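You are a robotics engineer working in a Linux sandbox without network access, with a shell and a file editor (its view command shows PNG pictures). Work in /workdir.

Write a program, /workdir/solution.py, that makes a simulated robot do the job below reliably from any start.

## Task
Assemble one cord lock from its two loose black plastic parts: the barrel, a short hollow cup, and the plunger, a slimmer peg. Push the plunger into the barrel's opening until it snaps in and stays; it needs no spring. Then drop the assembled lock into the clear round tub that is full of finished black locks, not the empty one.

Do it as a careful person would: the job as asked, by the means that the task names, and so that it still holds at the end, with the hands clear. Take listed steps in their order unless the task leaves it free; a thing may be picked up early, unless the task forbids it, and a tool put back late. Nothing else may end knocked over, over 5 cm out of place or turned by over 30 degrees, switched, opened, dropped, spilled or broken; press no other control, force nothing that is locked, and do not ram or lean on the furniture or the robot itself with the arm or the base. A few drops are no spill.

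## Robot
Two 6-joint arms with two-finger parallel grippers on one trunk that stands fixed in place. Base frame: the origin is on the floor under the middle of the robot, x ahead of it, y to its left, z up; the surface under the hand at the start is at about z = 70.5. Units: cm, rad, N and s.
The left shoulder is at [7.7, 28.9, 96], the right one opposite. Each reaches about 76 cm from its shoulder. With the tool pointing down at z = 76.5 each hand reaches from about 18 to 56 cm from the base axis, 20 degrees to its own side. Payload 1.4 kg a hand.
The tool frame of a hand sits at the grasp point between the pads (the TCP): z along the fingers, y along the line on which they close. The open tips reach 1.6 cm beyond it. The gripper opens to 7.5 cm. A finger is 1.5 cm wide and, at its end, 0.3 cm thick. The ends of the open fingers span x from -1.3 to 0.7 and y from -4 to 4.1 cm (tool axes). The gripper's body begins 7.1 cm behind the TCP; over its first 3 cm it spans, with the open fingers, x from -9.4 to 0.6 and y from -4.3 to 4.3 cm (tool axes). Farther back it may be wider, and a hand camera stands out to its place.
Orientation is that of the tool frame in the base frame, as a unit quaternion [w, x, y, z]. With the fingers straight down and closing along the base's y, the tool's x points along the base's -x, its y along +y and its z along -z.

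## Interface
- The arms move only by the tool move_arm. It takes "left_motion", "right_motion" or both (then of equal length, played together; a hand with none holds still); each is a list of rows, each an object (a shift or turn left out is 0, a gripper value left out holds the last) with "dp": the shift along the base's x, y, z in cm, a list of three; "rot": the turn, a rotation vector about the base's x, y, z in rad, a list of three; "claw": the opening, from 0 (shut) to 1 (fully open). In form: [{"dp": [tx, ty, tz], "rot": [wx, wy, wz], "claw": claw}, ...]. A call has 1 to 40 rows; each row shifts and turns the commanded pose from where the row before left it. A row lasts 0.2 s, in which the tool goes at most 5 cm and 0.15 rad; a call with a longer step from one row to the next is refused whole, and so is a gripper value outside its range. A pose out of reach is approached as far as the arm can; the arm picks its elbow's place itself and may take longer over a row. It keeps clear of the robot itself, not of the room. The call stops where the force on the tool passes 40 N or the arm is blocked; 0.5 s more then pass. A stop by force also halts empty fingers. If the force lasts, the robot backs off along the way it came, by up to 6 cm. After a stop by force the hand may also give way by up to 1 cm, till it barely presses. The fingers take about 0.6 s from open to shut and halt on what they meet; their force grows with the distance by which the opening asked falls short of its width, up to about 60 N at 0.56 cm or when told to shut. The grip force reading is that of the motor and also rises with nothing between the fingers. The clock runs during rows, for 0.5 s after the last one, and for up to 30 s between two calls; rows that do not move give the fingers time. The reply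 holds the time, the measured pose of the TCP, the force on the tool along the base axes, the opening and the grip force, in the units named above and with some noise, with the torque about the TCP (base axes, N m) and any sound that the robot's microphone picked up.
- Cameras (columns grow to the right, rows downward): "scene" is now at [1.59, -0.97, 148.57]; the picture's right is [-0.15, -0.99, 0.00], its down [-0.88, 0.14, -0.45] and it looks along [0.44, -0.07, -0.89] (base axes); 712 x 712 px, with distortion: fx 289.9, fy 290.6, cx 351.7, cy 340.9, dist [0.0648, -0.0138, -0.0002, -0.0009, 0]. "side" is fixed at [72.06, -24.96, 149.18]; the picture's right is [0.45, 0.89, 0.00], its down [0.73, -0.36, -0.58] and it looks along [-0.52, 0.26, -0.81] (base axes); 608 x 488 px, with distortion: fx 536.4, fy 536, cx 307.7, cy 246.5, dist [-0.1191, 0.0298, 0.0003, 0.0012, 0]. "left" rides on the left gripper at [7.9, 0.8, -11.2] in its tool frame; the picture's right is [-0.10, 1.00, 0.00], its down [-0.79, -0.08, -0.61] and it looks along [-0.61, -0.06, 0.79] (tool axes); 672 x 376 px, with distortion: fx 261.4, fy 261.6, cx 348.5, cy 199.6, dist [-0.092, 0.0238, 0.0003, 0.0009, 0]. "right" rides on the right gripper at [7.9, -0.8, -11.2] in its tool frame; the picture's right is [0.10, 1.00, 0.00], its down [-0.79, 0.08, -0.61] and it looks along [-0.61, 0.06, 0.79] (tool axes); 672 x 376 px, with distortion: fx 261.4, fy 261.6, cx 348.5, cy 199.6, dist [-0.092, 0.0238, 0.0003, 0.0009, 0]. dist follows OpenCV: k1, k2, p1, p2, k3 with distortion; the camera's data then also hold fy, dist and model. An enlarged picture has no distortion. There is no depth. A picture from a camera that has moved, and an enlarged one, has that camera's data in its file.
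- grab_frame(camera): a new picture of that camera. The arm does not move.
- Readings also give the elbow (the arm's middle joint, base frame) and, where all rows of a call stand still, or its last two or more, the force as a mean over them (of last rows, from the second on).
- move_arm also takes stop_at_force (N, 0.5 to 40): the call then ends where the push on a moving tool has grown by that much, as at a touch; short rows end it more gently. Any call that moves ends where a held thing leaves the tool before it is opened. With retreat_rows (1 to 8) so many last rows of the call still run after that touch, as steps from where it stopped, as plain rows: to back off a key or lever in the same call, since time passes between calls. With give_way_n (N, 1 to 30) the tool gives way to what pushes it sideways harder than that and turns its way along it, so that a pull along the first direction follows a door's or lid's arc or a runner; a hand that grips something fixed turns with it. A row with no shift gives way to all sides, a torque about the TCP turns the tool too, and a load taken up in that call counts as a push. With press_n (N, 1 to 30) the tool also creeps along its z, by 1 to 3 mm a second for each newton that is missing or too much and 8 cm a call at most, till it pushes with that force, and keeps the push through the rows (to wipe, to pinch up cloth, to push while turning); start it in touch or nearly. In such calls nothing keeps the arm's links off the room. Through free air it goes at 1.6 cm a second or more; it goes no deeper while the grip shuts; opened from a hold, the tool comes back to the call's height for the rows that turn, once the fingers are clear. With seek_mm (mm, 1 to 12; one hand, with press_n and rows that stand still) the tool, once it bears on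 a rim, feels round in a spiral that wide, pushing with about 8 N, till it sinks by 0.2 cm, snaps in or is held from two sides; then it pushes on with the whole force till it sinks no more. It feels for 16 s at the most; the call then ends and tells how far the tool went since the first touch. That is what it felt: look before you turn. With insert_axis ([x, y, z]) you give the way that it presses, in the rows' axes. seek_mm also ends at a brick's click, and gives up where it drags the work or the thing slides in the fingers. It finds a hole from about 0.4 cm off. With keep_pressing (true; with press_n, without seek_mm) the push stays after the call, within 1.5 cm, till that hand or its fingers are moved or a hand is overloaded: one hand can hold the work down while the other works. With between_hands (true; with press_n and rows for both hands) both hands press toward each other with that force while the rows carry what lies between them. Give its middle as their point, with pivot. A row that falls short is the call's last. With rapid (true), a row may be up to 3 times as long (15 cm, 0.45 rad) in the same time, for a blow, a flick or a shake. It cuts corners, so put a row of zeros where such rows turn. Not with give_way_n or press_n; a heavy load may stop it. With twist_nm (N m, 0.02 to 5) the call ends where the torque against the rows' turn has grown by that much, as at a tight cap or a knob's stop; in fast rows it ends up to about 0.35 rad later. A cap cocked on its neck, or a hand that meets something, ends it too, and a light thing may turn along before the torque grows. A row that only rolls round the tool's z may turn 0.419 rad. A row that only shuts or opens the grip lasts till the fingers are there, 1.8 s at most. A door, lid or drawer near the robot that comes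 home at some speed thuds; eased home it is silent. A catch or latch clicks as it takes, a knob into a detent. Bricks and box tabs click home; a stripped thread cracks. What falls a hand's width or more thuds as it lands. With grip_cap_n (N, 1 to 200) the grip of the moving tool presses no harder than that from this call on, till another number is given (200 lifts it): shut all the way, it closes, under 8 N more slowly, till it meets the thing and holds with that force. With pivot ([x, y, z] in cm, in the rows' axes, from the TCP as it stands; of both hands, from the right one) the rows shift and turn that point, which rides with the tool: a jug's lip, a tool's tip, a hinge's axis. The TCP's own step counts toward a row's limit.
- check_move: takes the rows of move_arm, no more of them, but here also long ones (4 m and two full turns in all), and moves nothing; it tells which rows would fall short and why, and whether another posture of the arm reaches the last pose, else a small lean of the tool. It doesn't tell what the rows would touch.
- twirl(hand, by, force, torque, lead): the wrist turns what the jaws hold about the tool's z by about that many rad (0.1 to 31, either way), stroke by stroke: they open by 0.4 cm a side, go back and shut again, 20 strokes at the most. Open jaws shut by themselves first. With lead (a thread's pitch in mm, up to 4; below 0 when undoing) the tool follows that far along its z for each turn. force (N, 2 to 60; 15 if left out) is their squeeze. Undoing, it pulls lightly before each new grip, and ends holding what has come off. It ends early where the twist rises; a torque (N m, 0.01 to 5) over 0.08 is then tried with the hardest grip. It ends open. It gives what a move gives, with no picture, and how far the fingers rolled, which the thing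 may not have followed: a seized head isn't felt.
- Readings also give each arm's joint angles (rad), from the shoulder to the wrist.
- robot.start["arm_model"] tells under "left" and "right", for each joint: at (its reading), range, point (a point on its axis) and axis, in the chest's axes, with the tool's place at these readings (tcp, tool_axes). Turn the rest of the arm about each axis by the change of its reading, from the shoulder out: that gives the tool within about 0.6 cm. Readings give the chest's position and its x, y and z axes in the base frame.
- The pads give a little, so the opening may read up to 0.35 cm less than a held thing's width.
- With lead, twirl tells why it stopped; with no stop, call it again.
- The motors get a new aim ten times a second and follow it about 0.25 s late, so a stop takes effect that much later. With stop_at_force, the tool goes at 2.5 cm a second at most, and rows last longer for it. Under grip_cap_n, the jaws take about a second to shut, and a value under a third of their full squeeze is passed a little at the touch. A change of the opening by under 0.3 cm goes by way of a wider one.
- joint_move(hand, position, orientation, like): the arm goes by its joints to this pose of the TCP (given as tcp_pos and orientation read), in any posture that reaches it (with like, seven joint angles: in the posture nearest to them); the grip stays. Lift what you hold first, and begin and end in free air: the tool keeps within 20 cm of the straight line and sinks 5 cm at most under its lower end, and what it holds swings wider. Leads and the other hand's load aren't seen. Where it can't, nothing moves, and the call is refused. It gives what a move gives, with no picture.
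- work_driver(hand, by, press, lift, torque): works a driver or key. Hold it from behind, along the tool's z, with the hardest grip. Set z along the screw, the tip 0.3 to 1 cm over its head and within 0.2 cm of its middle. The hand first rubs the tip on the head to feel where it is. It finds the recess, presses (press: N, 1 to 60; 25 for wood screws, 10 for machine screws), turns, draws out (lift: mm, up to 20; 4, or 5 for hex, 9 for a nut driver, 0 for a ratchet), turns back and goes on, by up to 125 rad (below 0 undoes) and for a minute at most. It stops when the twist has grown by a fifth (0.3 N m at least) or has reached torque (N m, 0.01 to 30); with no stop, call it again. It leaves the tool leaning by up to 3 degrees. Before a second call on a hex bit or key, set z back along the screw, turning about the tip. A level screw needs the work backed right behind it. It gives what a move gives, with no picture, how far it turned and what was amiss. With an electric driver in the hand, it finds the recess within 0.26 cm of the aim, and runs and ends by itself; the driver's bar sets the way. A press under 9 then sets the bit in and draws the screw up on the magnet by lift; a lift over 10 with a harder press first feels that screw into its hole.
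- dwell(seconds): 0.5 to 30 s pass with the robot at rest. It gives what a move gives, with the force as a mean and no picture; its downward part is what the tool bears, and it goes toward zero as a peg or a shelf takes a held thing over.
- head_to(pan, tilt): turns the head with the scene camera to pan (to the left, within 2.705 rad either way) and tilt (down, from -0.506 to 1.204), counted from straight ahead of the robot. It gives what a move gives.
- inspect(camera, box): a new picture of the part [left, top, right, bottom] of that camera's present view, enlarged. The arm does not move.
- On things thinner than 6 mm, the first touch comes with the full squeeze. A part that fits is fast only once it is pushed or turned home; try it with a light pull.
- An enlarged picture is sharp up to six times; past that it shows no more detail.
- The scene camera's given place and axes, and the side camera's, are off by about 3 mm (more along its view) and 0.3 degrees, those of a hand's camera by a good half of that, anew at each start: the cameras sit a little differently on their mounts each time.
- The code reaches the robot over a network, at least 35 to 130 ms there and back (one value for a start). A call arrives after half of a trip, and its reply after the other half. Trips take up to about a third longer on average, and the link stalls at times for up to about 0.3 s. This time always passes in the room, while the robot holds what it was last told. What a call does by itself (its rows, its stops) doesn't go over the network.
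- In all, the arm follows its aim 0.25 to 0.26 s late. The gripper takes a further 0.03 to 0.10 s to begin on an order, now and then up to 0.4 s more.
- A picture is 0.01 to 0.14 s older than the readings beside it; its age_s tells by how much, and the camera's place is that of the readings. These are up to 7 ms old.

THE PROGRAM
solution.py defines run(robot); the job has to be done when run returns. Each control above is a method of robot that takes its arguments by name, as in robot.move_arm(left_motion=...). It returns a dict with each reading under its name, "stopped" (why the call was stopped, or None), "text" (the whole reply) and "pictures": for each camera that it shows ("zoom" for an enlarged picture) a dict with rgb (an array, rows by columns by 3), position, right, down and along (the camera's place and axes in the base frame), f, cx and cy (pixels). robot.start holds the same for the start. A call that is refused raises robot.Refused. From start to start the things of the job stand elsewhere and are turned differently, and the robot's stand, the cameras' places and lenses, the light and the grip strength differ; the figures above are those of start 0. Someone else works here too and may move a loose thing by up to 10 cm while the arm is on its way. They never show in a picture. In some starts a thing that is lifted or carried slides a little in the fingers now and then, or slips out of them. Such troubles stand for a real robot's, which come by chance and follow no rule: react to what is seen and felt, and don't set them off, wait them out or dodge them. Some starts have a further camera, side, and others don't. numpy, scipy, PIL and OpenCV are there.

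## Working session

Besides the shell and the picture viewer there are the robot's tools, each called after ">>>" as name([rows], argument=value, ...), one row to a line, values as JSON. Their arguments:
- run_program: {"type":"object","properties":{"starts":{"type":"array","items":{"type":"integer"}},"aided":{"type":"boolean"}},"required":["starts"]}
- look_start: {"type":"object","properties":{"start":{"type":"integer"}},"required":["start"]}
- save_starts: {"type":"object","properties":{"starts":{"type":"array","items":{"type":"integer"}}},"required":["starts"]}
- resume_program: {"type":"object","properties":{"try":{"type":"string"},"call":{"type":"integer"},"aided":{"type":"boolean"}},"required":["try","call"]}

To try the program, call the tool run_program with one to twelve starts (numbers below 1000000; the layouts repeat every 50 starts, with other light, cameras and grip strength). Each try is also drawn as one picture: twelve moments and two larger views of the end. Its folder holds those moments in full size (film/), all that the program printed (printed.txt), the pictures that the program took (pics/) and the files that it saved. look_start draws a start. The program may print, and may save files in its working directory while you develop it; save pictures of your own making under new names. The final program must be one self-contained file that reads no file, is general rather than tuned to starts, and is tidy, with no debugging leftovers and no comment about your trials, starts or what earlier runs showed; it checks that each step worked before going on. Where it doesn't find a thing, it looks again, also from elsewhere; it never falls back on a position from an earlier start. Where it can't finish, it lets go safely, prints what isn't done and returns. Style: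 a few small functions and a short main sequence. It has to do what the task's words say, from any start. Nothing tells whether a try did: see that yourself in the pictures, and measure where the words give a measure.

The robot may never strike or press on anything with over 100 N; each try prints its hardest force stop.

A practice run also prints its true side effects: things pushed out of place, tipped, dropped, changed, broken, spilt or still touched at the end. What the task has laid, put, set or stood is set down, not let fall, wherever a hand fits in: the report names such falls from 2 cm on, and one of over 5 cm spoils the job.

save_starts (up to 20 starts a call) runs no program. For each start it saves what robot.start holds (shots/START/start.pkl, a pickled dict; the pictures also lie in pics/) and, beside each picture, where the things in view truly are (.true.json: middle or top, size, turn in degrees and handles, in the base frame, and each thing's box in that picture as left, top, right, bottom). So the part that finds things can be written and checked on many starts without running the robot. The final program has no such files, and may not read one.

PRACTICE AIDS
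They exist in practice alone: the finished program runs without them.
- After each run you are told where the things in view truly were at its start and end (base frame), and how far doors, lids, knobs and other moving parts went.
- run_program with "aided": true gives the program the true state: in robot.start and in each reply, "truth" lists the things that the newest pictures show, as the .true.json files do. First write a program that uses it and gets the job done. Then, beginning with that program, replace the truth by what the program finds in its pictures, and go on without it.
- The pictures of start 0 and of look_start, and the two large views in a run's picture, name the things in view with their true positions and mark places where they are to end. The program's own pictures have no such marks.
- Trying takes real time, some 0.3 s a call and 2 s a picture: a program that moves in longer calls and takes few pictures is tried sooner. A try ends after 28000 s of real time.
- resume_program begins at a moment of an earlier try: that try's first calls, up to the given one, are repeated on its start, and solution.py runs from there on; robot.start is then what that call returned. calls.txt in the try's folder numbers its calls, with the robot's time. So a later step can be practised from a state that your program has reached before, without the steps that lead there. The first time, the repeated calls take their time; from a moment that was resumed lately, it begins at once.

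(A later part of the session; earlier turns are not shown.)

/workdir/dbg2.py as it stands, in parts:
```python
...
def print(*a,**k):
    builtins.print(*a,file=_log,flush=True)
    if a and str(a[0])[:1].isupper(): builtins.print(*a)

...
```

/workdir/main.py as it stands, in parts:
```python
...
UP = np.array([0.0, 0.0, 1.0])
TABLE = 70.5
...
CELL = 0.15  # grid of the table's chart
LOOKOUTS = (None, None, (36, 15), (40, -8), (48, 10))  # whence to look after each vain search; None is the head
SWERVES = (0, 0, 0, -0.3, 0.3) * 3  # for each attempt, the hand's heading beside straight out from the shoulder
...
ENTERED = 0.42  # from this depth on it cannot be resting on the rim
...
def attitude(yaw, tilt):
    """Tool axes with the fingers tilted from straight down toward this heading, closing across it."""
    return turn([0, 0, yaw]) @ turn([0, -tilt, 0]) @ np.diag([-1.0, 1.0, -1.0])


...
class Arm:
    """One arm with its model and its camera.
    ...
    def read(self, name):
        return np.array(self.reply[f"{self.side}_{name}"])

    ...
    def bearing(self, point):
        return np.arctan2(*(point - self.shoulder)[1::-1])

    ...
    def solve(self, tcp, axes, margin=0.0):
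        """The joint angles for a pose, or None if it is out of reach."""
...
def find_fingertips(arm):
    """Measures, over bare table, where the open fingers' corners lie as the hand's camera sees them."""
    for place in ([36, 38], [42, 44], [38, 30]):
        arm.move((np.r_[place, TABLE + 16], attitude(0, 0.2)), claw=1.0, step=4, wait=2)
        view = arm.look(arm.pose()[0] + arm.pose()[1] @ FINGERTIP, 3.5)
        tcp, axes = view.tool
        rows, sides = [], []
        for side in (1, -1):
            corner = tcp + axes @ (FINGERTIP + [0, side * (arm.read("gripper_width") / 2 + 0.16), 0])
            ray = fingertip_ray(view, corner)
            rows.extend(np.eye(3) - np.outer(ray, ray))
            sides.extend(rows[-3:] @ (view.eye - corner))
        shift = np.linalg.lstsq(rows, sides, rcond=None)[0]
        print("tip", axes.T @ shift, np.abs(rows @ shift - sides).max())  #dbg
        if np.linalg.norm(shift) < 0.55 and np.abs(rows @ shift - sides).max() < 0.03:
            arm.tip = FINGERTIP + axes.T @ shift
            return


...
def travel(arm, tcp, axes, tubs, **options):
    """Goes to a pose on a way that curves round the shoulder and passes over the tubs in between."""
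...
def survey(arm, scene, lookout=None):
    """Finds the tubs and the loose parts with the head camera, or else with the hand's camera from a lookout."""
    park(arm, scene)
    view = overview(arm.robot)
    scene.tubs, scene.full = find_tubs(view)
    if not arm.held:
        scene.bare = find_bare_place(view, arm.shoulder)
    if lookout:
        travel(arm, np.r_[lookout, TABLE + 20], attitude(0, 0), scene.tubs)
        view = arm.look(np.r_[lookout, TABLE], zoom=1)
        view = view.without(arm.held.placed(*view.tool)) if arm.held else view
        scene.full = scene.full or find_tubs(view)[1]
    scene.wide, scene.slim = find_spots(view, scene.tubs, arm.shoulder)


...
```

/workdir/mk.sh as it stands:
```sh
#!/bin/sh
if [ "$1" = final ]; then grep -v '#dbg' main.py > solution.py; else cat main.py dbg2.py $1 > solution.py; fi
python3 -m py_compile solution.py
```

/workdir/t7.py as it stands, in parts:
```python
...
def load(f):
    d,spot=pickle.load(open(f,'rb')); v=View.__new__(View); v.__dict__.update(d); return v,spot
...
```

```bash
cd /workdir && sed -n 680,1000p main.py; cat dbg2.py
```

```text
def set_down(arm, scene):
    """Sets the held part on bare table: upright if the grip allows it, else lying with its tip as far outward as may be."""
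    tilts = (upright_tilt(arm) + np.array([0, LYING, -LYING]) + np.pi) % (2 * np.pi) - np.pi
    beyond = np.abs(tilts - np.clip(tilts, *TILT_RANGE))
    tilt = np.clip(tilts[0], *TILT_RANGE) if beyond[0] < 0.15 else np.clip(tilts[1 + beyond[1:].argmin()], TILT_RANGE[0], 0.85)
    yaws = sorted(np.arange(-2, 2.1, 0.2), key=lambda yaw: (attitude(yaw, tilt) @ arm.held.axis)[0] + 0.3 * abs(yaw - 0.1))
    spot = scene.bare + UP
    axes = stance(arm, spot, scene.tubs, [(yaw, tilt) for yaw in yaws])
    print("Set down", tilts.round(2), tilt, spot, axes is not None and axes[:, 2])  #dbg
    if axes is None:
        raise Setback("there is no room to set the part down")
    park(arm, scene)
    travel(arm, spot + 4.5 * UP - axes @ arm.tip, axes, scene.tubs)
    touch_down(arm)
    shot(arm, arm.tip)  #dbg
    let_go(arm)


def along(arm, scene, part, tilts):
    """A stance with the fingers closing across a lying part, best with its tip pointing away from the hand."""
    yaw = np.arctan2(-part.axis[1], -part.axis[0])
    turns = [flip + askew for askew in (0, .25, -.25, .5, -.5, .8, -.8, 1.2, -1.2) for flip in (0, np.pi)]
    return stance(arm, part.at(LENGTH / 2), scene.tubs, [(yaw + by, tilt) for by in turns for tilt in tilts])


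# ---------------------------------------------------------------- the steps

def take_plunger(arm, scene):
    """Grips the standing plunger by its head, with a tilt that also reaches the barrel. A fallen one is set up first."""
    plunger = find_part(arm, scene, [PLUNGER, LOCK], scene.slim + scene.wide, TILTS[4:] + TILTS[:4])
    if plunger.slant() > 2.5:
        grip(arm, scene, plunger, facing(arm, plunger.foot, scene.tubs, TILTS[5:]), 0.4, inset=BY_THE_END)
        raise BadGrip("the plunger stands on its head")
    if plunger.slant() > 0.6:
        grip(arm, scene, plunger, along(arm, scene, plunger, (0.8, 0.55, 0.3, 0.9)), 1.3, inset=BY_THE_END)
        raise BadGrip("the plunger has fallen over")
    axes = arm.pose()[1]
    arm.skew = axes.T @ swing(UP, plunger.axis) @ axes
    tilts = [tilt for tilt in TILTS if all(facing(arm, spot, scene.tubs, [tilt - 0.15]) is not None for spot in scene.wide[:1])]
    grip(arm, scene, plunger, facing(arm, plunger.at(GRIP_HEIGHT), scene.tubs, tilts or TILTS[::-1]), GRIP_HEIGHT)
    arm.held = arm.held._replace(shape=PLUNGER)
    check_grip(arm)


def take_lock(arm, scene):
    """Picks a lock that has slipped from the fingers up by its barrel."""
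    lock = find_part(arm, scene, [LOCK], scene.wide + scene.slim, TILTS)
    grip(arm, scene, lock, along(arm, scene, lock, TILTS[::2]), SEAT - LENGTH / 2, inset=BY_THE_BALL)


def take_barrel(arm, scene):
    """Picks a fallen barrel up, in place of the plunger, so that it can be stood on its foot."""
    set_down(arm, scene)
    survey(arm, scene)
    barrel = find_part(arm, scene, [BARREL], scene.wide + scene.slim, TILTS)
    if barrel.slant() < 0.6:
        raise Setback("the barrel stands after all")
    grip(arm, scene, barrel, along(arm, scene, barrel, (0.8, 0.55, 0.3, 0.9)), LENGTH / 2, inset=BY_THE_BALL)


def carrying(arm, point, axes):
    """The tool's pose that puts the held plunger's tip at a point."""
    return point - axes @ arm.held.foot, axes


def sight_barrel(arm, barrel, slack):
    """Measures the barrel past the held plunger: (barrel or None, view)."""
    view = arm.look([barrel.at(-0.3), arm.held.placed(*arm.pose()).at(LENGTH + 0.5)], zoom=5)
    return measure(view.without(arm.held.placed(*view.tool)), [barrel], slack), view


def sight_depth(arm, barrel, slack=1.2):
    """Looks how deep the held plunger is in the barrel, 0 if it is not in it: (depth, barrel or None)."""
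    barrel, view = sight_barrel(arm, barrel, slack)
    if barrel is None:
        return 0, None
    share, plunger = fit(view.without(barrel), arm.held.placed(*view.tool), sway=0.03)
    axis, sight = unit(barrel.axis + plunger.axis), unit(plunger.foot - view.eye)
    gap = plunger.at(LENGTH) - barrel.at(LENGTH / 2)
    height, far, aside = np.linalg.solve(np.transpose([axis, sight, unit(np.cross(sight, axis))]), gap)
    draw('d', view.without(barrel), plunger)  #dbg
    print("depth %.3f far %.3f aside %.3f share %.2f" % (1.5 * LENGTH - height, far, aside, share), "angle %.1f" % np.degrees(np.arccos(barrel.axis @ plunger.axis)), plunger.relative(*view.tool).at(LENGTH) - arm.held.at(LENGTH))  #dbg
    in_line = share > 0.3 and -0.8 < far < 0.45 and abs(aside) < 0.15
    return 1.5 * LENGTH - height if in_line else 0, barrel


def leaned(arm, barrel, axes):
    """Tool axes in which the plunger leans outward from the barrel's axis, as far as the table and the wrist allow."""
    upright = swing(axes @ arm.held.axis, barrel.axis) @ axes
    for lean in np.linspace(np.clip(TILT_RANGE[1] - upright_tilt(arm), 0, LEAN), 0, 4):
        axes = turn(-lean * upright[:, 1]) @ upright
        if arm.solve(*carrying(arm, barrel.at(LENGTH), axes), margin=0.08) is not None:
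            print("lean", lean)  #dbg
            return axes
    raise BadGrip("the barrel is out of reach with this grip")


def line_up(arm, barrel, axes, offset):
    """Brings the plunger's tip onto the arc on which the wrist's pitch alone takes it into the bore.

    Gives the barrel, the arc's direction and the distance along it. The aim lies by offset beyond the bore's middle.
    """
    outward = unit(np.cross(axes[:, 1], barrel.axis))
    arm.lower(*carrying(arm, barrel.at(LENGTH + 1.3) + 0.8 * outward, axes))
    for _ in range(40):
        barrel, view = sight_barrel(arm, barrel, slack=1.2)
        if barrel is None:
            raise Setback("the barrel has gone from under the plunger")
        check_grip(arm, view.without(barrel))
        way = unit(arm.strokes(arm.held.foot)[:, 1])
        side = unit(np.cross(way, UP))
        miss = barrel.at(LENGTH) + offset * outward - arm.held.placed(*view.tool).foot
        ahead = miss @ barrel.axis / (way @ barrel.axis)
        rest = miss - ahead * way
        print("entry ahead %.3f radial %.3f side %.3f" % (ahead, rest @ outward, rest @ side), "calls", CALLS[0], arm.held.foot)  #dbg
        in_line = ahead < 0.7 and abs(rest @ outward) < 0.1
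        if in_line and abs(rest @ side) < 0.04:
            return barrel, way, ahead
        shift = rest @ side * side if in_line else miss - max(0.5, 0.4 * ahead) * way
        arm.nudge(arm.held.foot, shift, np.array([0.07, 0.15]))
    raise Setback("the plunger does not come to rest over the bore")


def enter(arm, barrel, axes, offset):
    """Swings the leaning plunger's tip into the bore. Gives the barrel, or None if the tip has missed."""
    barrel, way, ahead = line_up(arm, barrel, leaned(arm, barrel, axes), offset)
    for stroke in (ahead - 0.45 / way[2], 0.3, 0.3):
        arm.nudge(arm.held.foot, stroke * way, np.array([np.inf, 0.05]))
        depth, barrel = sight_depth(arm, barrel)
        if not 0 < depth < ENTERED:
            break
    return barrel if depth >= ENTERED else None


def pushing(arm, pose, force):
    """The aim at which the plunger's tip pushes with this force: each joint is set ahead by what it will give."""
    angles = arm.angles(pose)
    _, axes, jacobian = arm.forward(angles)
    return arm.forward(angles + jacobian.T @ np.r_[force, np.cross(axes @ arm.held.foot, force)] / STIFFNESS)[:2]


def straighten(arm, up):
    """Sets the plunger upright in the bore under a light push. Gives the pose without the push."""
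    spin = rotvec(swing(arm.pose()[1] @ arm.held.axis, up))
    foot, shares = arm.held.placed(*arm.aim).foot, np.linspace(0.2, 1, 5)
    poses = [carrying(arm, foot - 0.1 * share * up, turn(share * spin) @ arm.aim[1]) for share in shares]
    arm.move(*[pushing(arm, pose, -min(3, 6 * share) * up) for pose, share in zip(poses, shares)], step=0.25)
    return poses[-1]


def press(arm, pose, up, most):
    """Pushes the plunger down, harder and harder until the snap is heard, and eases off again."""
    force = 3
    while force < most and not arm.locked:
        force += 1
        arm.move(pushing(arm, pose, -force * up), step=0.5, wait=0)
    print("pressed", force, arm.read("wrist_force"), arm.locked)  #dbg
    arm.move(pushing(arm, pose, -force / 2 * up), pose, step=1.5, wait=0)


def snap_in(arm, barrel):
    """Presses the entered plunger home, again if it springs back."""
    up = barrel.axis
    pose = straighten(arm, up)
    for most in (11, 14, 18):
        depth, barrel = sight_depth(arm, barrel)
        if depth < ENTERED:
            return
        press(arm, pose, up, most)
        if arm.locked:
            return


def holds_lock(arm):
    """Whether the barrel hangs on the lifted plunger."""
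    barrel = Part(BARREL, arm.held.at(SEAT - LENGTH), arm.held.axis).placed(*arm.pose())
    return sight_depth(arm, barrel, slack=0.5)[0] > SEAT - 0.1


def assemble(arm, scene):
    """Puts the held plunger into the barrel, snaps it in and lifts the lock."""
    check_grip(arm)
    barrel = find_part(arm, scene, [BARREL], scene.wide + scene.slim, (np.clip(upright_tilt(arm), 0.4, 0.95),) + TILTS)
    if barrel.slant() > 0.6:
        take_barrel(arm, scene)
        raise BadGrip("the barrel has fallen over")
    for offset in (0.06, 0.06, -0.1, 0.2, -0.2, 0.3):
        axes = facing(arm, barrel.at(LENGTH / 2), scene.tubs, [upright_tilt(arm)])
        if axes is None or not 0.35 < upright_tilt(arm) < TILT_RANGE[1] + 0.03:
            raise BadGrip("the barrel is out of reach with this grip")
        entered = enter(arm, barrel, axes, offset)
        if entered:
            scene.height = entered.lowest()
            snap_in(arm, entered)
        arm.rise(4, step=0.7)
        arm.locked = holds_lock(arm)
        if arm.locked:
            return
        print("MISS", offset)  #dbg
        check_grip(arm)
        barrel = glimpse(arm, [entered or barrel])
        if barrel is None:
            raise NotFound("the barrel does not stand where it was")
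    raise BadGrip("the plunger does not snap in")


def over_locks(arm, spot):
    """Whether the hand's camera sees a black heap all round this spot."""
    view = arm.look(spot, zoom=1)
    places, colours, known = chart(view, TUB_FILL)
    dark = colours[..., 0] < 0.6 * np.percentile(colours[known, 0], 70)
    print("heap", dark[known & (apart(places, spot) < 2.5)].mean(), (known & (apart(places, spot) < 2.5)).sum(), np.percentile(colours[known & (apart(places, spot) < 2.5), 0], [50, 90]), np.percentile(colours[known, 0], 70))  #dbg
    return dark[known & (apart(places, spot) < 2.5)].mean() > 0.7


def deliver(arm, scene):
    """Carries the lock over the tub of finished locks, lowers it to just above them and lets go."""
    if not scene.full:
        raise NotFound("the tub of finished locks is not to be seen")
    tub, ball = scene.full[0], arm.held.at(SEAT - LENGTH / 2)
    spot = tub - 2 * heading(arm.bearing(tub))
    axes = facing(arm, spot, [], (0.4, 0.5) + TILTS, ROLL)
    if axes is None:
        raise Setback("the tub is out of reach")
    travel(arm, spot + 4 * UP - axes @ ball, axes, scene.tubs)
    if not over_locks(arm, spot):
        raise Setback("the tub is not under the hand")
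    arm.lower(np.r_[spot[:2], scene.height + TUB_FILL + 2.2] - axes @ ball, axes)
    print("release", arm.pose()[0] + arm.pose()[1] @ ball, scene.height)  #dbg
    shot(arm, ball)  #dbg
    if not arm.locked:
        raise Setback("the barrel has come off")
    let_go(arm)


def attempt(arm, scene, lookout):
    """Does what is left of the job."""
    survey(arm, scene, lookout)
    try:
        if not arm.held:
            (take_lock if arm.locked else take_plunger)(arm, scene)
        elif arm.held.shape is PLUNGER:
            arm.locked = holds_lock(arm)
        if not arm.locked:
            assemble(arm, scene)
    except BadGrip:
        arm.rise(2, step=1)
        set_down(arm, scene)
        raise
    deliver(arm, scene)
    survey(arm, scene)
    if scene.wide:
        raise Setback("the lock has not stayed in the tub")


def give_up(arm, scene):
    """Lets go safely and says what is not done."""
    with suppress(Setback):
        if arm.held:
            set_down(arm, scene)
        park(arm, scene)
    print("Not done:", "the lock is not known to be in the tub." if arm.locked else "no lock is assembled or in the tub.")


def run(robot):
    arm, scene, searches = Arm(robot, "left"), Scene(), 0
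    robot.head_to(pan=0, tilt=1.05)
    with suppress(Setback):
        park(Arm(robot, "right"), scene)
    with suppress(Setback):
        find_fingertips(arm)
    for arm.swerve in SWERVES:
        try:
            attempt(arm, scene, LOOKOUTS[searches % len(LOOKOUTS)])
            print("Done: the lock is in the tub of finished locks.")
            return
        except Setback as setback:
            print(f"Trying again: {setback}.")
            searches = searches + 1 if isinstance(setback, NotFound) else 0
            with suppress(Setback):
                arm.rise(3, step=1)
    give_up(arm, scene)


np.set_printoptions(precision=2,suppress=True,linewidth=200)
_n=[0]
def draw(tag,view,*parts):
    im=(255*(view.rgb[...,::-1]/255.)**.6).astype(np.uint8).copy()
    e=view.hidden-cv2.erode(view.hidden,np.ones((3,3))); im[e>0]=im[e>0]//2+np.uint8([120,0,0])
    for part in parts:
        for pr in part.shape.solids+([part.shape.bore] if part.shape.bore else []):
            for x,y in np.round(view.project(outline(view,part.points(pr))[0][::2])).astype(int):
                if 0<=y<im.shape[0] and 0<=x<im.shape[1]: im[y,x]=(0,255,0)
    _n[0]+=1; cv2.imwrite('d%03d_%s.jpg'%(_n[0],tag),im,[1,88])
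def note(view,fits,scores):
    sc,part=max(scores or fits,key=lambda f:f[0],default=(0,None))
    share=[s for s,p in fits if p is part]
    draw('m',view,*([part] if part else []))
    other=[s for s,p in scores if p.shape is not part.shape or p.axis@part.axis<.85]
    print(' m%d'%_n[0],'%.2f'%(share[0] if share else 0),*((part.shape.name,part.foot,np.degrees(part.axis).round(1)) if part else ()),'score %.3f'%sc,'margin %.3f'%(sc-max(other)) if other else '')
def shot(arm,p):
    t,a=arm.pose(); draw('s',arm.look(t+a@p,2))
CALLS=[0]
import builtins
_log=open('log.txt','w')
def print(*a,**k):
    builtins.print(*a,file=_log,flush=True)
    if a and str(a[0])[:1].isupper(): builtins.print(*a)

import pickle
def keep(view,guesses):
    if len(guesses)>1: pickle.dump((view.__dict__,guesses[0].at(.75)),open('k%03d.pkl'%(_n[0]+1),'wb'))
```

```bash
cd /workdir && ls runs/055_start4036 | head -80; cat runs/055_start4036/log.txt | cut -c1-200 | head -120; cat e_f.py; cat todo.json
```

```text
calls.txt
d001_m.jpg
d002_m.jpg
d003_m.jpg
d004_m.jpg
d005_m.jpg
d006_m.jpg
d007_m.jpg
d008_m.jpg
d009_m.jpg
d010_m.jpg
d011_m.jpg
d012_m.jpg
d013_m.jpg
d014_m.jpg
d015_m.jpg
d016_m.jpg
d017_m.jpg
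d018_m.jpg
d019_m.jpg
d020_m.jpg
d021_m.jpg
d022_m.jpg
d023_m.jpg
d024_m.jpg
d025_m.jpg
d026_m.jpg
film
film.png
k001.pkl
k009.pkl
k014.pkl
k015.pkl
k016.pkl
k017.pkl
k018.pkl
k019.pkl
k020.pkl
k021.pkl
k022.pkl
k023.pkl
k024.pkl
k025.pkl
k026.pkl
log.txt
pics
printed.txt
solution.py
FAULT ['tumbleside:-1.0']
tip [ 0.48  0.03 -0.63] 0.0013132476981179003
tip [ 0.47  0.03 -0.63] 0.001398474663875937
tip [ 0.47  0.03 -0.63] 0.0014648893579522482
spot [43.8  20.85 71.25] core -1.55 flank -1.45 around -0.08
spot [58.95  5.25 71.25] core -1.40 flank -0.50 around 0.00
 m1 1.00 plunger [59.49  5.37 69.41] [-0.  -1.4 57.3] score 1.148 margin 0.158
 m2 0.96 plunger [59.32  5.56 69.92] [ 1.1 -1.6 57.3] score 1.077 
 m3 0.95 plunger [59.3   5.58 70.01] [ 0.9 -1.3 57.3] score 1.100 
grip miss [-0.27  0.28 -1.53] calls 9
 m4 0.93 plunger [59.31  5.46 70.02] [ 1.1 -1.4 57.3] score 1.093 
grip miss [ 0.11 -0.07  0.04] calls 14
 m5 0.91 plunger [59.33  5.54 70.06] [ 0.9 -1.3 57.3] score 1.094 
grip miss [ 0.04 -0.08  0.02] calls 15
 m6 1.00 plunger [58.9   5.77 72.36] [ 2.7 -2.8 57.2] score 1.161 
 held [1.14 0.02 2.47] [-0.59 -0.   -0.81] width 0.91 h 1.05
 m7 0.18 plunger [59.33  5.1  75.63] [ 1.4 29.2 49.3] score 0.178 
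 m8 0.25 plunger [59.9   5.35 75.32] [-27.3  12.1  48.9] score 0.250 
Trying again: the fingers are empty.
spot [43.8  20.85 71.25] core -1.57 flank -1.45 around -0.08
spot [54.   10.5  71.25] core -1.41 flank -0.53 around -0.13
 m9 1.00 plunger [54.5  10.63 69.41] [ 0.2 -1.6 57.3] score 1.138 margin 0.146
 m10 0.96 plunger [54.48 10.97 69.87] [ 1.1 -1.9 57.3] score 1.074 
 m11 0.95 plunger [54.46 10.89 69.95] [ 1.  -1.6 57.3] score 1.105 
grip miss [-0.12 -0.03 -1.14] calls 25
 m12 0.91 plunger [54.52 10.84 69.93] [ 0.9 -1.5 57.3] score 1.113 
grip miss [-0.23 -0.02 -0.06] calls 31
 m13 0.93 plunger [54.51 10.8  69.97] [ 1.  -1.5 57.3] score 1.106 
grip miss [-0.03 -0.07  0.06] calls 33
Trying again: the fingers are empty.
spot [43.8  20.85 71.25] core -1.56 flank -1.45 around -0.08
 m14 0.98 barrel [44.09 20.9  69.33] [ 1.6 -1.9 57.2] score 1.086 margin 0.033
Trying again: no plunger is to be seen within reach.
spot [43.8  20.85 71.25] core -1.56 flank -1.45 around -0.08
 m15 0.94 barrel [44.12 20.69 69.46] [ 1.5 -1.4 57.3] score 1.056 margin 0.021
Trying again: no plunger is to be seen within reach.
spot [43.2  20.4  71.25] core -1.60 flank -1.41 around -0.29
spot [ 37.95 -12.15  71.25] core -1.43 flank -1.15 around -0.78
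spot [ 55.8  -21.15  71.25] core -1.43 flank -1.32 around -0.99
 m16 0.00 score 0.000 
 m17 0.99 barrel [43.91 21.12 69.41] [ 2.2 -1.3 57.2] score 1.110 margin 0.053
Trying again: no plunger is to be seen within reach.
stop 0 29 [40.  -8.  90.5] [42.74  2.75 92.12] [0.58 0.98 0.   0.62 1.52 1.57 0.69] time_s: 144.4
left_tcp_pos: [42.74, 2.75, 92.12]
left_orientation: [0.01, -0.058, 0.998, -0.006]
left_wrist_force: [-5.0, 3.4, 0.0]
left_moment: [0.0, 0.0, -0.04]
left_gripper_width: 7.49
left_grip_force: 0.0
left_joint angles: [0.578, 0.976, 0.0, 0.618, 1.525, 1.574, 0.695]
left_elbow: [26.01, 16.98, 110.82]
left hand out of reach, approached as far as the arm can: row 25 (row 25: joint 4 at its end (1 is at the shoulder); short by 2.7 cm and 0.035 rad)
right_tcp_pos: [21.93, -50.01, 98.48]
rig
Trying again: the arm stopped: out of reach.
stop 0 5 [42.74  2.75 95.12] [42.67  2.83 92.41] [0.58 0.98 0.   0.6  1.54 1.57 0.69] time_s: 145.4
left_tcp_pos: [42.67, 2.83, 92.41]
left_orientation: [0.009, -0.058, 0.998, -0.005]
left_wrist_force: [0.1, 0.1, 0.7]
left_moment: [-0.04, -0.03, -0.05]
left_gripper_width: 7.49
left_grip_force: 0.1
left_joint angles: [0.578, 0.981, 0.0, 0.597, 1.545, 1.574, 0.695]
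left_elbow: [26.1, 16.88, 110.69]
left hand out of reach, approached as far as the arm can: row 2 (row 2: joint 4 at its end (1 is at the shoulder); short by 0.9 cm and 0.0 rad)
right_tcp_pos: [21.93, -50.01, 98.48]
righ
spot [43.8  20.85 71.25] core -1.55 flank -1.45 around -0.08
 m18 0.98 barrel [44.04 20.85 69.36] [ 2.  -2.  57.2] score 1.087 margin 0.031
Trying again: no plunger is to be seen within reach.
spot [43.8  20.85 71.25] core -1.55 flank -1.45 around -0.08
 m19 0.97 barrel [44.04 20.85 69.35] [ 1.9 -1.9 57.2] score 1.083 margin 0.029
Trying again: no plunger is to be seen within reach.
spot [43.2  20.4  71.25] core -1.61 flank -1.40 around -0.28
spot [ 37.95 -12.15  71.25] core -1.51 flank -1.15 around -0.84
spot [ 55.8  -21.    71.25] core -1.46 flank -1.28 around -0.96
 m20 0.00 score 0.000 
 m21 0.94 barrel [44.22 20.87 69.46] [ 1.6 -1.5 57.3] score 1.066 margin 0.025
Trying again: no plunger is to be seen within reach.
stop 0 29 [40.  -8.  90.5] [42.52  2.09 91.97] [0.59 0.99 0.   0.59 1.53 1.58 0.7 ] time_s: 209.2
left_tcp_pos: [42.52, 2.09, 91.97]
left_orientation: [0.011, -0.057, 0.998, -0.005]
left_wrist_force: [-6.0, 3.3, -1.7]
left_moment: [0.01, 0.0, -0.07]
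left_gripper_width: 7.49
left_grip_force: 0.0
left_joint angles: [0.592, 0.993, 0.0, 0.592, 1.534, 1.576, 0.705]
left_elbow: [26.01, 16.49, 110.41]
left hand out of reach, approached as far as the arm can: row 25 (row 25: joint 4 at its end (1 is at the shoulder); short by 1.9 cm and 0.017 rad)
right_tcp_pos: [21.91, -49.99, 98.51]

Trying again: the arm stopped: out of reach.
stop 0 5 [42.52  2.09 94.97] [42.47  2.13 91.95] [0.59 0.99 0.   0.61 1.53 1.58 0.7 ] time_s: 210.2
left_tcp_pos: [42.47, 2.13, 91.95]
left_orientation: [0.011, -0.057, 0.998, -0.005]
left_wrist_force: [5.0, -3.1, 2.3]
left_moment: [0.01, 0.04, -0.07]
left_gripper_width: 7.49
left_grip_force: 0.0
left_joint angles: [0.592, 0.986, 0.0, 0.606, 1.527, 1.576, 0.705]
left_elbow: [25.9, 16.61, 110.59]
left hand out of reach, approached as far as the arm can: row 2 (row 2: joint 4 at its end (1 is at the shoulder); short by 0.9 cm and 0.0 rad)
right_tcp_pos: [21.91, -49.98, 98.51]
right
spot [43.8  20.85 71.25] core -1.55 flank -1.44 around -0.08
 m22 0.98 barrel [44.05 20.88 69.34] [ 1.9 -1.9 57.2] score 1.087 margin 0.034
Trying again: no plunger is to be seen within reach.
spot [43.8  20.85 71.25] core -1.57 flank -1.44 around -0.08
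 m23 0.97 barrel [44.05 20.87 69.36] [ 1.9 -1.8 57.2] score 1.088 margin 0.034
Trying again: no plunger is to be seen within reach.
spot [43.2  20.4  71.25] core -1.60 flank -1.44 around -0.29
spot [ 37.8  -12.3   71.25] core -1.47 flank -0.93 around -0.74
spot [ 55.65 -21.3   71.25] core -1.46 flank -1.31 around -0.94
 m24 0.00 score 0.000 
 m25 0.97 barrel [44.08 21.03 69.37] [ 2.1 -1.7 57.2] score 1.087 margin 0.029
Trying again: no plunger is to be seen within reach.
stop 0 29 [40.  -8.  90.5] [42.66  2.77 91.99] [0.58 0.98 0.   0.62 1.52 1.58 0.7 ] time_s: 271.7
left_tcp_pos: [42.66, 2.77, 91.99]
left_orientation: [0.01, -0.06, 0.998, -0.003]
left_wrist_force: [-10.8, 6.9, -3.7]
import json,fcntl
with open('/workdir/todo.json','r+') as _f:
    fcntl.flock(_f,fcntl.LOCK_EX); _t=json.load(_f); FAULT=[_t.pop(0)]; _f.seek(0); _f.truncate(); json.dump(_t,_f)
print('FAULT',FAULT)
def once(name):
    if FAULT and FAULT[0].split(':')[0]==name:
        f=FAULT.pop(); return float(f.split(':')[1]) if ':' in f else 1
def slip(arm):
    arm.robot.move_arm(left_motion=[{'claw':.4},{'dp':[0,0,0]},{'dp':[0,0,0]}]); arm.robot.move_arm(left_motion=[{'claw':0}]+[{'dp':[0,0,0]}]*4)
_enter=enter
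def enter(arm,barrel,axes,offset):
    o=once('topple')
    r=_enter(arm,barrel,axes,-o if o else offset)
    if once('inbore'): slip(arm)
    return r
_assemble=assemble
def assemble(arm,scene):
    h=once('plunger')
    if h: arm.rise(h-3.5); slip(arm)
    t=once('tumble')
    if t: arm.move((arm.aim[0]+2*UP,turn(t*arm.aim[1][:,1])@arm.aim[1])); slip(arm)
    t=once('tumbleside')
    if t: arm.move((arm.aim[0]+2*UP,arm.aim[1]@turn([0,0,t]))); slip(arm)
    _assemble(arm,scene)
    h=once('lock')
    if h: arm.rise(h-4); slip(arm)
[]
```

```bash
cd /workdir && cat tile.py; ls runs/055_start4036/pics | head -50; python3 tile.py /tmp/a.png 2 1.0 1.0 runs/055_start4036/d009_m.jpg runs/055_start4036/d011_m.jpg runs/055_start4036/d012_m.jpg runs/055_start4036/d013_m.jpg; head -50 runs/055_start4036/calls.txt | cut -c1-160
```

```text
import sys, cv2, numpy as np, os
def tile(files,out,cols=2,gamma=1.0,scale=1.0):
    ims=[]
    for f in files:
        im=cv2.imread(f)
        if gamma!=1: im=(255*(im/255.)**gamma).astype(np.uint8)
        if scale!=1: im=cv2.resize(im,None,fx=scale,fy=scale,interpolation=cv2.INTER_AREA)
        cv2.putText(im,os.path.basename(f)[:-4],(4,14),0,.5,(0,255,0),1); ims.append(im)
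    h=max(i.shape[0] for i in ims); w=max(i.shape[1] for i in ims)
    rows=(len(ims)+cols-1)//cols
    M=np.zeros((rows*h,cols*w,3),np.uint8)
    for k,im in enumerate(ims): M[k//cols*h:k//cols*h+im.shape[0],k%cols*w:k%cols*w+im.shape[1]]=im
    cv2.imwrite(out,M)
if __name__=='__main__':
    tile(sys.argv[5:],sys.argv[1],int(sys.argv[2]),float(sys.argv[3]),float(sys.argv[4]))
000_left.json
000_left.png
000_right.json
000_right.png
000_scene.json
000_scene.png
000_side.json
000_side.png
005_zoom.json
005_zoom.png
007_zoom.json
007_zoom.png
009_zoom.json
009_zoom.png
012_scene.json
012_scene.png
013_zoom.json
013_zoom.png
016_zoom.json
016_zoom.png
019_zoom.json
019_zoom.png
022_zoom.json
022_zoom.png
029_zoom.json
029_zoom.png
031_zoom.json
031_zoom.png
035_zoom.json
035_zoom.png
040_zoom.json
040_zoom.png
045_scene.json
045_scene.png
046_zoom.json
046_zoom.png
049_zoom.json
049_zoom.png
052_zoom.json
052_zoom.png
055_zoom.json
055_zoom.png
063_zoom.json
063_zoom.png
066_zoom.json
066_zoom.png
072_scene.json
072_scene.png
073_zoom.json
073_zoom.png
1 1.2 s head_to
2 4.9 s move_arm
3 6.9 s move_arm
4 7.0 s inspect
5 8.6 s move_arm
6 8.8 s inspect
7 10.6 s move_arm
8 10.7 s inspect
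9 14.3 s move_arm
10 14.5 s grab_frame
11 14.6 s inspect
12 21.1 s move_arm
13 21.2 s inspect
14 27.4 s move_arm
15 27.6 s inspect
16 28.6 s move_arm
17 30.3 s move_arm
18 30.4 s inspect
19 31.4 s move_arm
20 32.5 s move_arm
21 33.3 s move_arm
22 34.1 s move_arm
23 34.9 s move_arm
24 35.0 s inspect
25 35.9 s move_arm
26 36.0 s inspect
27 38.1 s move_arm
28 39.9 s move_arm
29 40.0 s inspect
30 42.7 s move_arm
31 44.3 s move_arm
32 46.5 s move_arm
33 46.6 s inspect
34 48.0 s move_arm
35 49.2 s move_arm
36 54.5 s move_arm
37 54.6 s grab_frame
38 54.7 s inspect
39 61.0 s move_arm
40 61.1 s inspect
41 66.9 s move_arm
42 67.0 s inspect
43 68.1 s move_arm
44 69.7 s move_arm
45 69.9 s inspect
46 70.9 s move_arm
47 71.7 s move_arm
48 72.6 s move_arm
49 73.4 s move_arm
50 74.2 s move_arm
```

View /tmp/a.png

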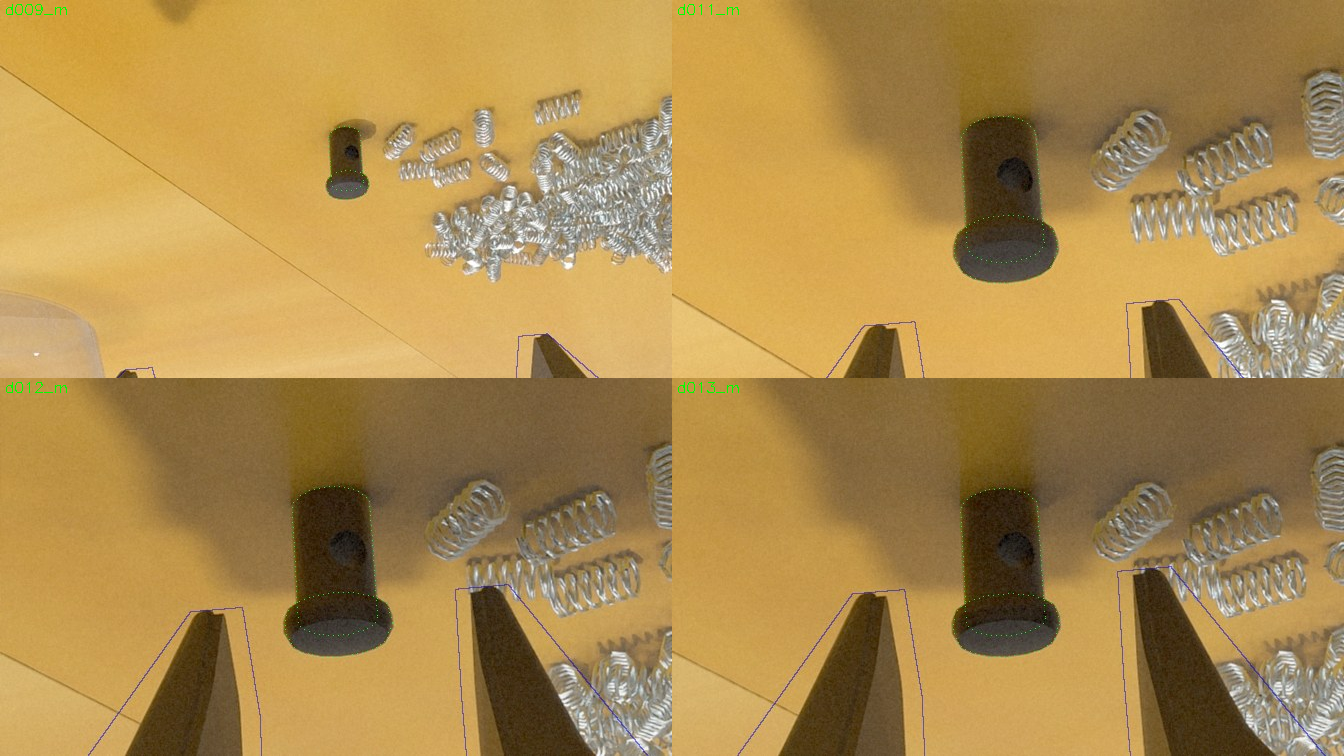

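```bash
cd /workdir && python3 - <<'E'
import glob,re,numpy as np
seen={}
for f in sorted(glob.glob('runs/*/log.txt')):
    s=int(f.split('start')[1].split('/')[0])
    t=[l for l in open(f) if l.startswith('tip [')]
    if t:
        v=[np.array(re.findall(r'-?\d+\.\d*(?:e-?\d+)?',l),float) for l in t]
        seen[s]=v
for s,v in sorted(seen.items(),key=lambda kv:-np.linalg.norm(kv[1][-1][:3]))[:25]: print(s,[x.round(3).tolist() for x in v], round(np.linalg.norm(v[-1][:3]),2))
A=np.array([v[-1][:3] for v in seen.values()]); print(len(A),A.mean(0),A.std(0))
d=np.array([-.61,-.06,.79]); print((A@d).std(), np.sort(A@d).round(2))
E
grep -n "truth\|true\|plunger" runs/055_start4036/printed.txt | head
```

```text
4036 [[0.48, 0.03, -0.63, 0.001], [0.47, 0.03, -0.63, 0.001], [0.47, 0.03, -0.63, 0.001]] 0.79
555504 [[0.37, 0.13, -0.4, 0.002], [0.37, 0.13, -0.41, 0.002], [0.39, 0.12, -0.43, 0.002]] 0.59
7 [[0.46, 0.22, -0.19, 0.014]] 0.54
2021 [[0.19, 0.1, -0.46, 0.006]] 0.51
15 [[0.31, -0.03, -0.4, 0.011]] 0.51
26 [[0.32, -0.01, -0.34, 0.012]] 0.47
4033 [[0.07, 0.27, -0.35, 0.002]] 0.45
1027 [[0.3, -0.2, -0.26, 0.005]] 0.44
3002 [[0.03, 0.17, -0.36, 0.002]] 0.4
110 [[0.28, 0.09, -0.26, 0.004]] 0.39
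1011 [[0.12, 0.0, -0.36, 0.002]] 0.38
4034 [[0.22, -0.24, -0.19, 0.004]] 0.38
2019 [[0.24, 0.1, -0.27, 0.004]] 0.37
21 [[-0.3, -0.07, 0.21, 0.009]] 0.37
19 [[0.34, 0.11, -0.05, 0.004]] 0.36
23 [[0.24, -0.21, -0.15, 0.006]] 0.35
2009 [[0.31, -0.16, -0.03, 0.007]] 0.35
4030 [[-0.09, 0.11, 0.32, 0.011]] 0.35
12 [[0.24, -0.06, -0.22, 0.006]] 0.33
28 [[0.22, -0.11, -0.22, 0.015]] 0.33
134 [[0.26, 0.1, -0.15, 0.0]] 0.32
14 [[0.03, -0.14, 0.28, 0.016]] 0.31
4028 [[-0.2, -0.14, 0.19, 0.001]] 0.31
6 [[0.27, -0.09, -0.11, 0.001]] 0.31
1037 [[0.12, -0.14, -0.24, 0.008]] 0.3
80 [ 0.095125 -0.0095   -0.068125] [0.153753   0.11830997 0.18018805]
0.2139865816470743 [-0.79 -0.58 -0.5  -0.49 -0.46 -0.44 -0.38 -0.38 -0.37 -0.36 -0.34 -0.32
 -0.31 -0.3  -0.28 -0.27 -0.25 -0.25 -0.25 -0.25 -0.25 -0.25 -0.24 -0.24
 -0.23 -0.22 -0.21 -0.2  -0.18 -0.18 -0.17 -0.17 -0.17 -0.17 -0.15 -0.15
 -0.13 -0.13 -0.13 -0.12 -0.12 -0.12 -0.11 -0.11 -0.1  -0.07 -0.07 -0.05
 -0.05 -0.05 -0.04 -0.02 -0.02  0.    0.01  0.02  0.02  0.03  0.04  0.05
  0.06  0.07  0.08  0.08  0.08  0.09  0.09  0.11  0.11  0.12  0.16  0.16
  0.18  0.19  0.2   0.21  0.21  0.28  0.3   0.35]
4:Trying again: no plunger is to be seen within reach.
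5:Trying again: no plunger is to be seen within reach.
6:Trying again: no plunger is to be seen within reach.
8:Trying again: no plunger is to be seen within reach.
9:Trying again: no plunger is to be seen within reach.
10:Trying again: no plunger is to be seen within reach.
12:Trying again: no plunger is to be seen within reach.
13:Trying again: no plunger is to be seen within reach.
14:Trying again: no plunger is to be seen within reach.
16:Trying again: no plunger is to be seen within reach.
```

```bash
cd /workdir && python3 tile.py /tmp/a.png 2 0.8 1.0 runs/055_start4036/pics/005_zoom.png runs/055_start4036/d005_m.jpg runs/055_start4036/d006_m.jpg runs/055_start4036/pics/073_zoom.png; cat runs/055_start4036/pics/000_left.json; cat start0/pics/000_left.json
```

```text
{"position": [25.36, 21.79, 107.43], "right": [0.0995, 0.9951, -0.0077], "down": [0.7897, -0.0743, 0.609], "along": [0.6054, -0.0667, -0.7931], "f": 261.4, "cx": 348.5, "cy": 199.6, "fy": 261.6, "dist": [-0.092, 0.0238, 0.0003, 0.0009, 0], "model": "radial", "age_s": 0.048}{"position": [23.26, 12.4, 107.49], "right": [0.1031, 0.9946, -0.0107], "down": [0.7871, -0.075, 0.6122], "along": [0.6081, -0.0715, -0.7906], "f": 261.4, "cx": 348.5, "cy": 199.6, "fy": 261.6, "dist": [-0.092, 0.0238, 0.0003, 0.0009, 0], "model": "radial", "age_s": 0.122}
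```

View /tmp/a.png

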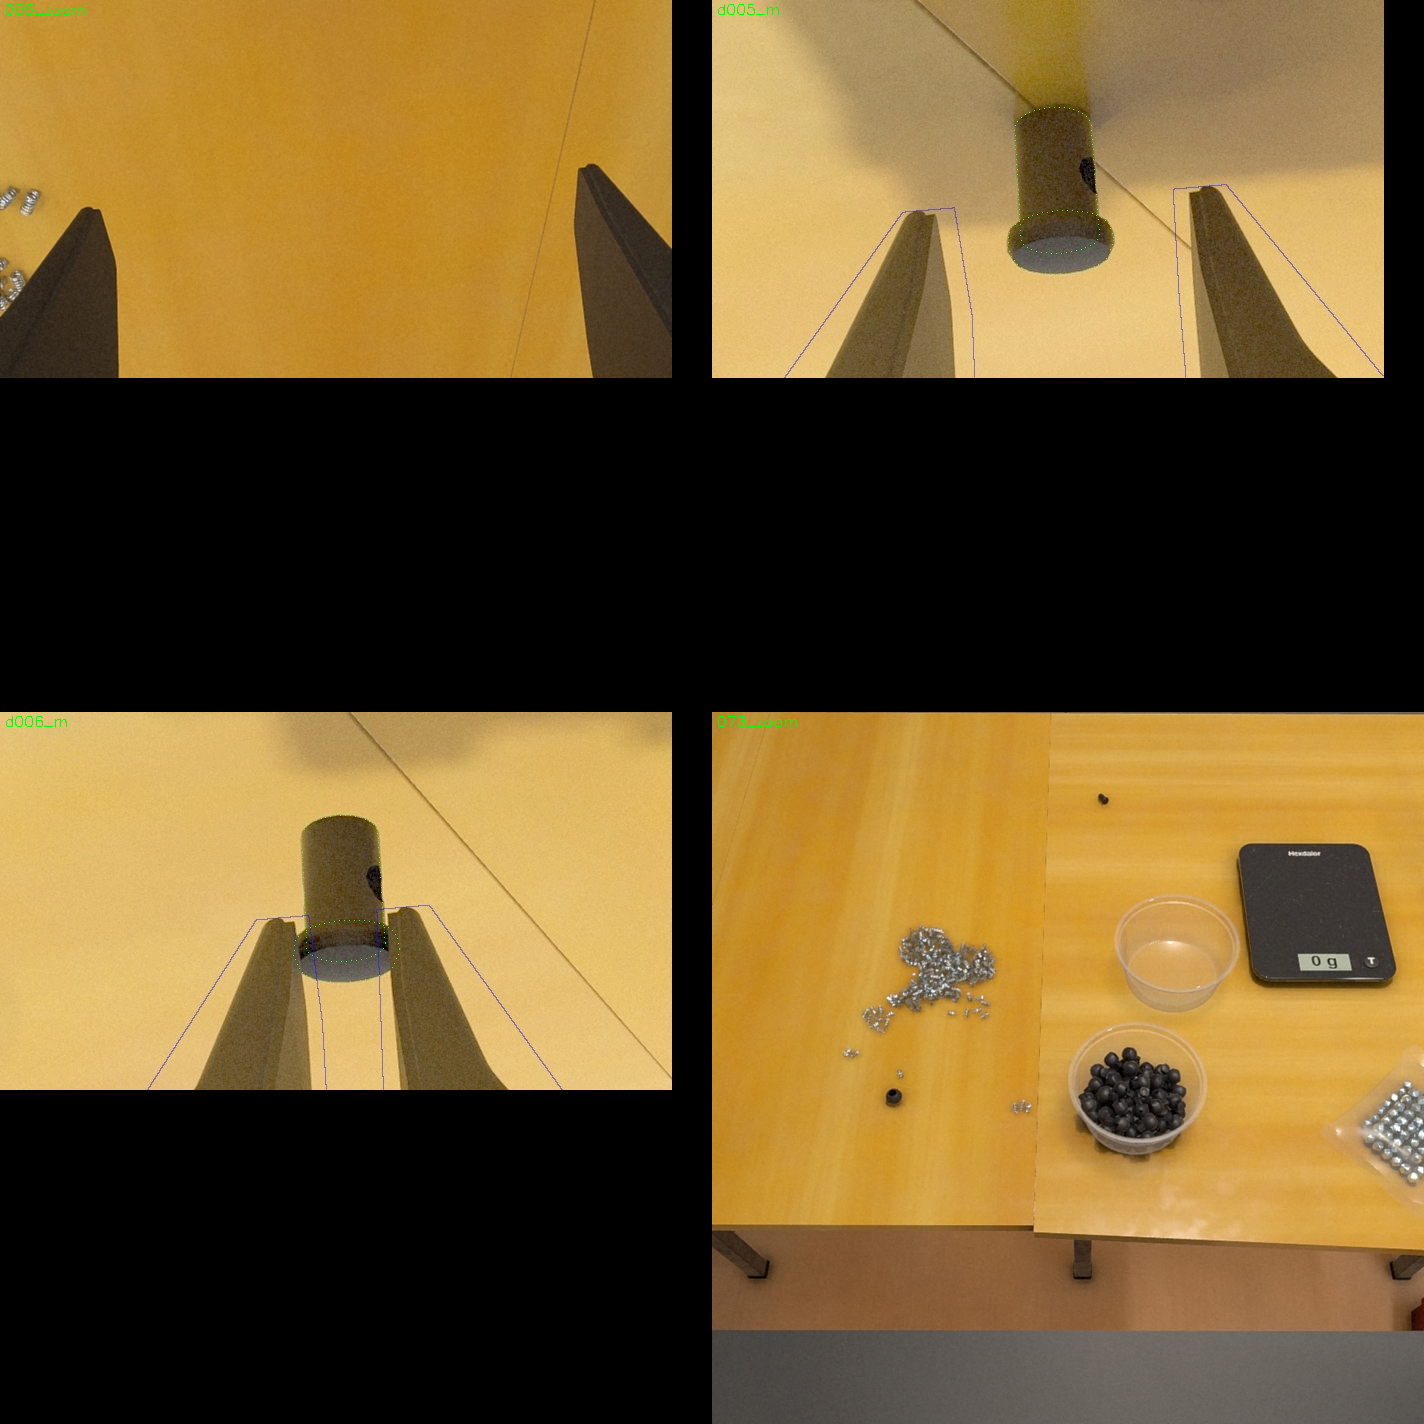

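```bash
cd /workdir && cp main.py main_v6.py && ./mk.sh final && cp solution.py clean.py && ls shots | head -3 && python3 - <<'E'
import pickle,glob,numpy as np
from clean import *
class R: pass
r=R(); r.start=pickle.load(open(sorted(glob.glob('shots/*/start.pkl'))[0],'rb'))
arm=Arm(r,'left')
for lo in [(36,15),(40,-8),(38,-4),(48,10),(46,12),(44,30)]:
    for h in (20,17):
        row=[]
        for tilt in (0,.15,.3):
            for yaw in (0,arm.bearing(np.r_[lo,0])):
                p=np.r_[lo,TABLE+h]; a=attitude(yaw,tilt)
                q=arm.solve(p,a,.1); q2=arm.solve(p+3*UP,a,.05)
                row.append('%s%s'%('.' if q is None else 'Y','.' if q2 is None else 'Y'))
        print(lo,h,row)
E
```

```text
0
1
10
(36, 15) 20 ['YY', 'YY', 'YY', 'YY', 'YY', 'YY']
(36, 15) 17 ['YY', 'YY', 'YY', 'YY', 'YY', 'YY']
(40, -8) 20 ['..', '..', '..', '..', 'Y.', 'YY']
(40, -8) 17 ['..', '..', '..', '..', 'YY', 'YY']
(38, -4) 20 ['..', '..', 'YY', 'YY', 'YY', 'YY']
(38, -4) 17 ['Y.', '..', 'YY', 'YY', 'YY', 'YY']
(48, 10) 20 ['..', '..', 'YY', 'YY', 'YY', 'YY']
(48, 10) 17 ['..', '..', 'YY', 'YY', 'YY', 'YY']
(46, 12) 20 ['Y.', '..', 'YY', 'YY', 'YY', 'YY']
(46, 12) 17 ['YY', 'YY', 'YY', 'YY', 'YY', 'YY']
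(44, 30) 20 ['YY', 'YY', 'YY', 'YY', 'YY', 'YY']
(44, 30) 17 ['YY', 'YY', 'YY', 'YY', 'YY', 'YY']
```

```bash
cd /workdir && python3 - <<'E'
s=open('main.py').read()
def rep(a,b):
    global s
    assert s.count(a)==1,(a,s.count(a))
    s=s.replace(a,b)
rep("np.linalg.norm(shift) < 0.55 and","np.linalg.norm(shift) < 1.2 and")
rep("(36, 15), (40, -8), (48, 10))","(36, 15), (38, -4), (48, 10))")
rep("travel(arm, np.r_[lookout, TABLE + 20], attitude(0, 0), scene.tubs)","travel(arm, np.r_[lookout, TABLE + 20], attitude(0, 0.15), scene.tubs)")
rep("""        if depth < ENTERED:
            return
""","""        if depth < ENTERED - 0.1:
            return
""")
open('main.py','w').write(s)
E
./mk.sh final; awk 'length>120{print FILENAME": "FNR": "length}' solution.py; python3 -m pyflakes solution.py 2>&1 | head; python3 -m pycodestyle --max-line-length=120 solution.py 2>&1 | head; ./mk.sh
```

```text
solution.py: 229: 128
solution.py: 294: 132
solution.py: 371: 123
solution.py: 529: 121
solution.py: 672: 124
solution.py: 675: 127
solution.py: 676: 123
solution.py: 697: 121
solution.py: 707: 128
solution.py: 921: 122
python3.13: No module named pyflakes
python3.13: No module named pycodestyle
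```

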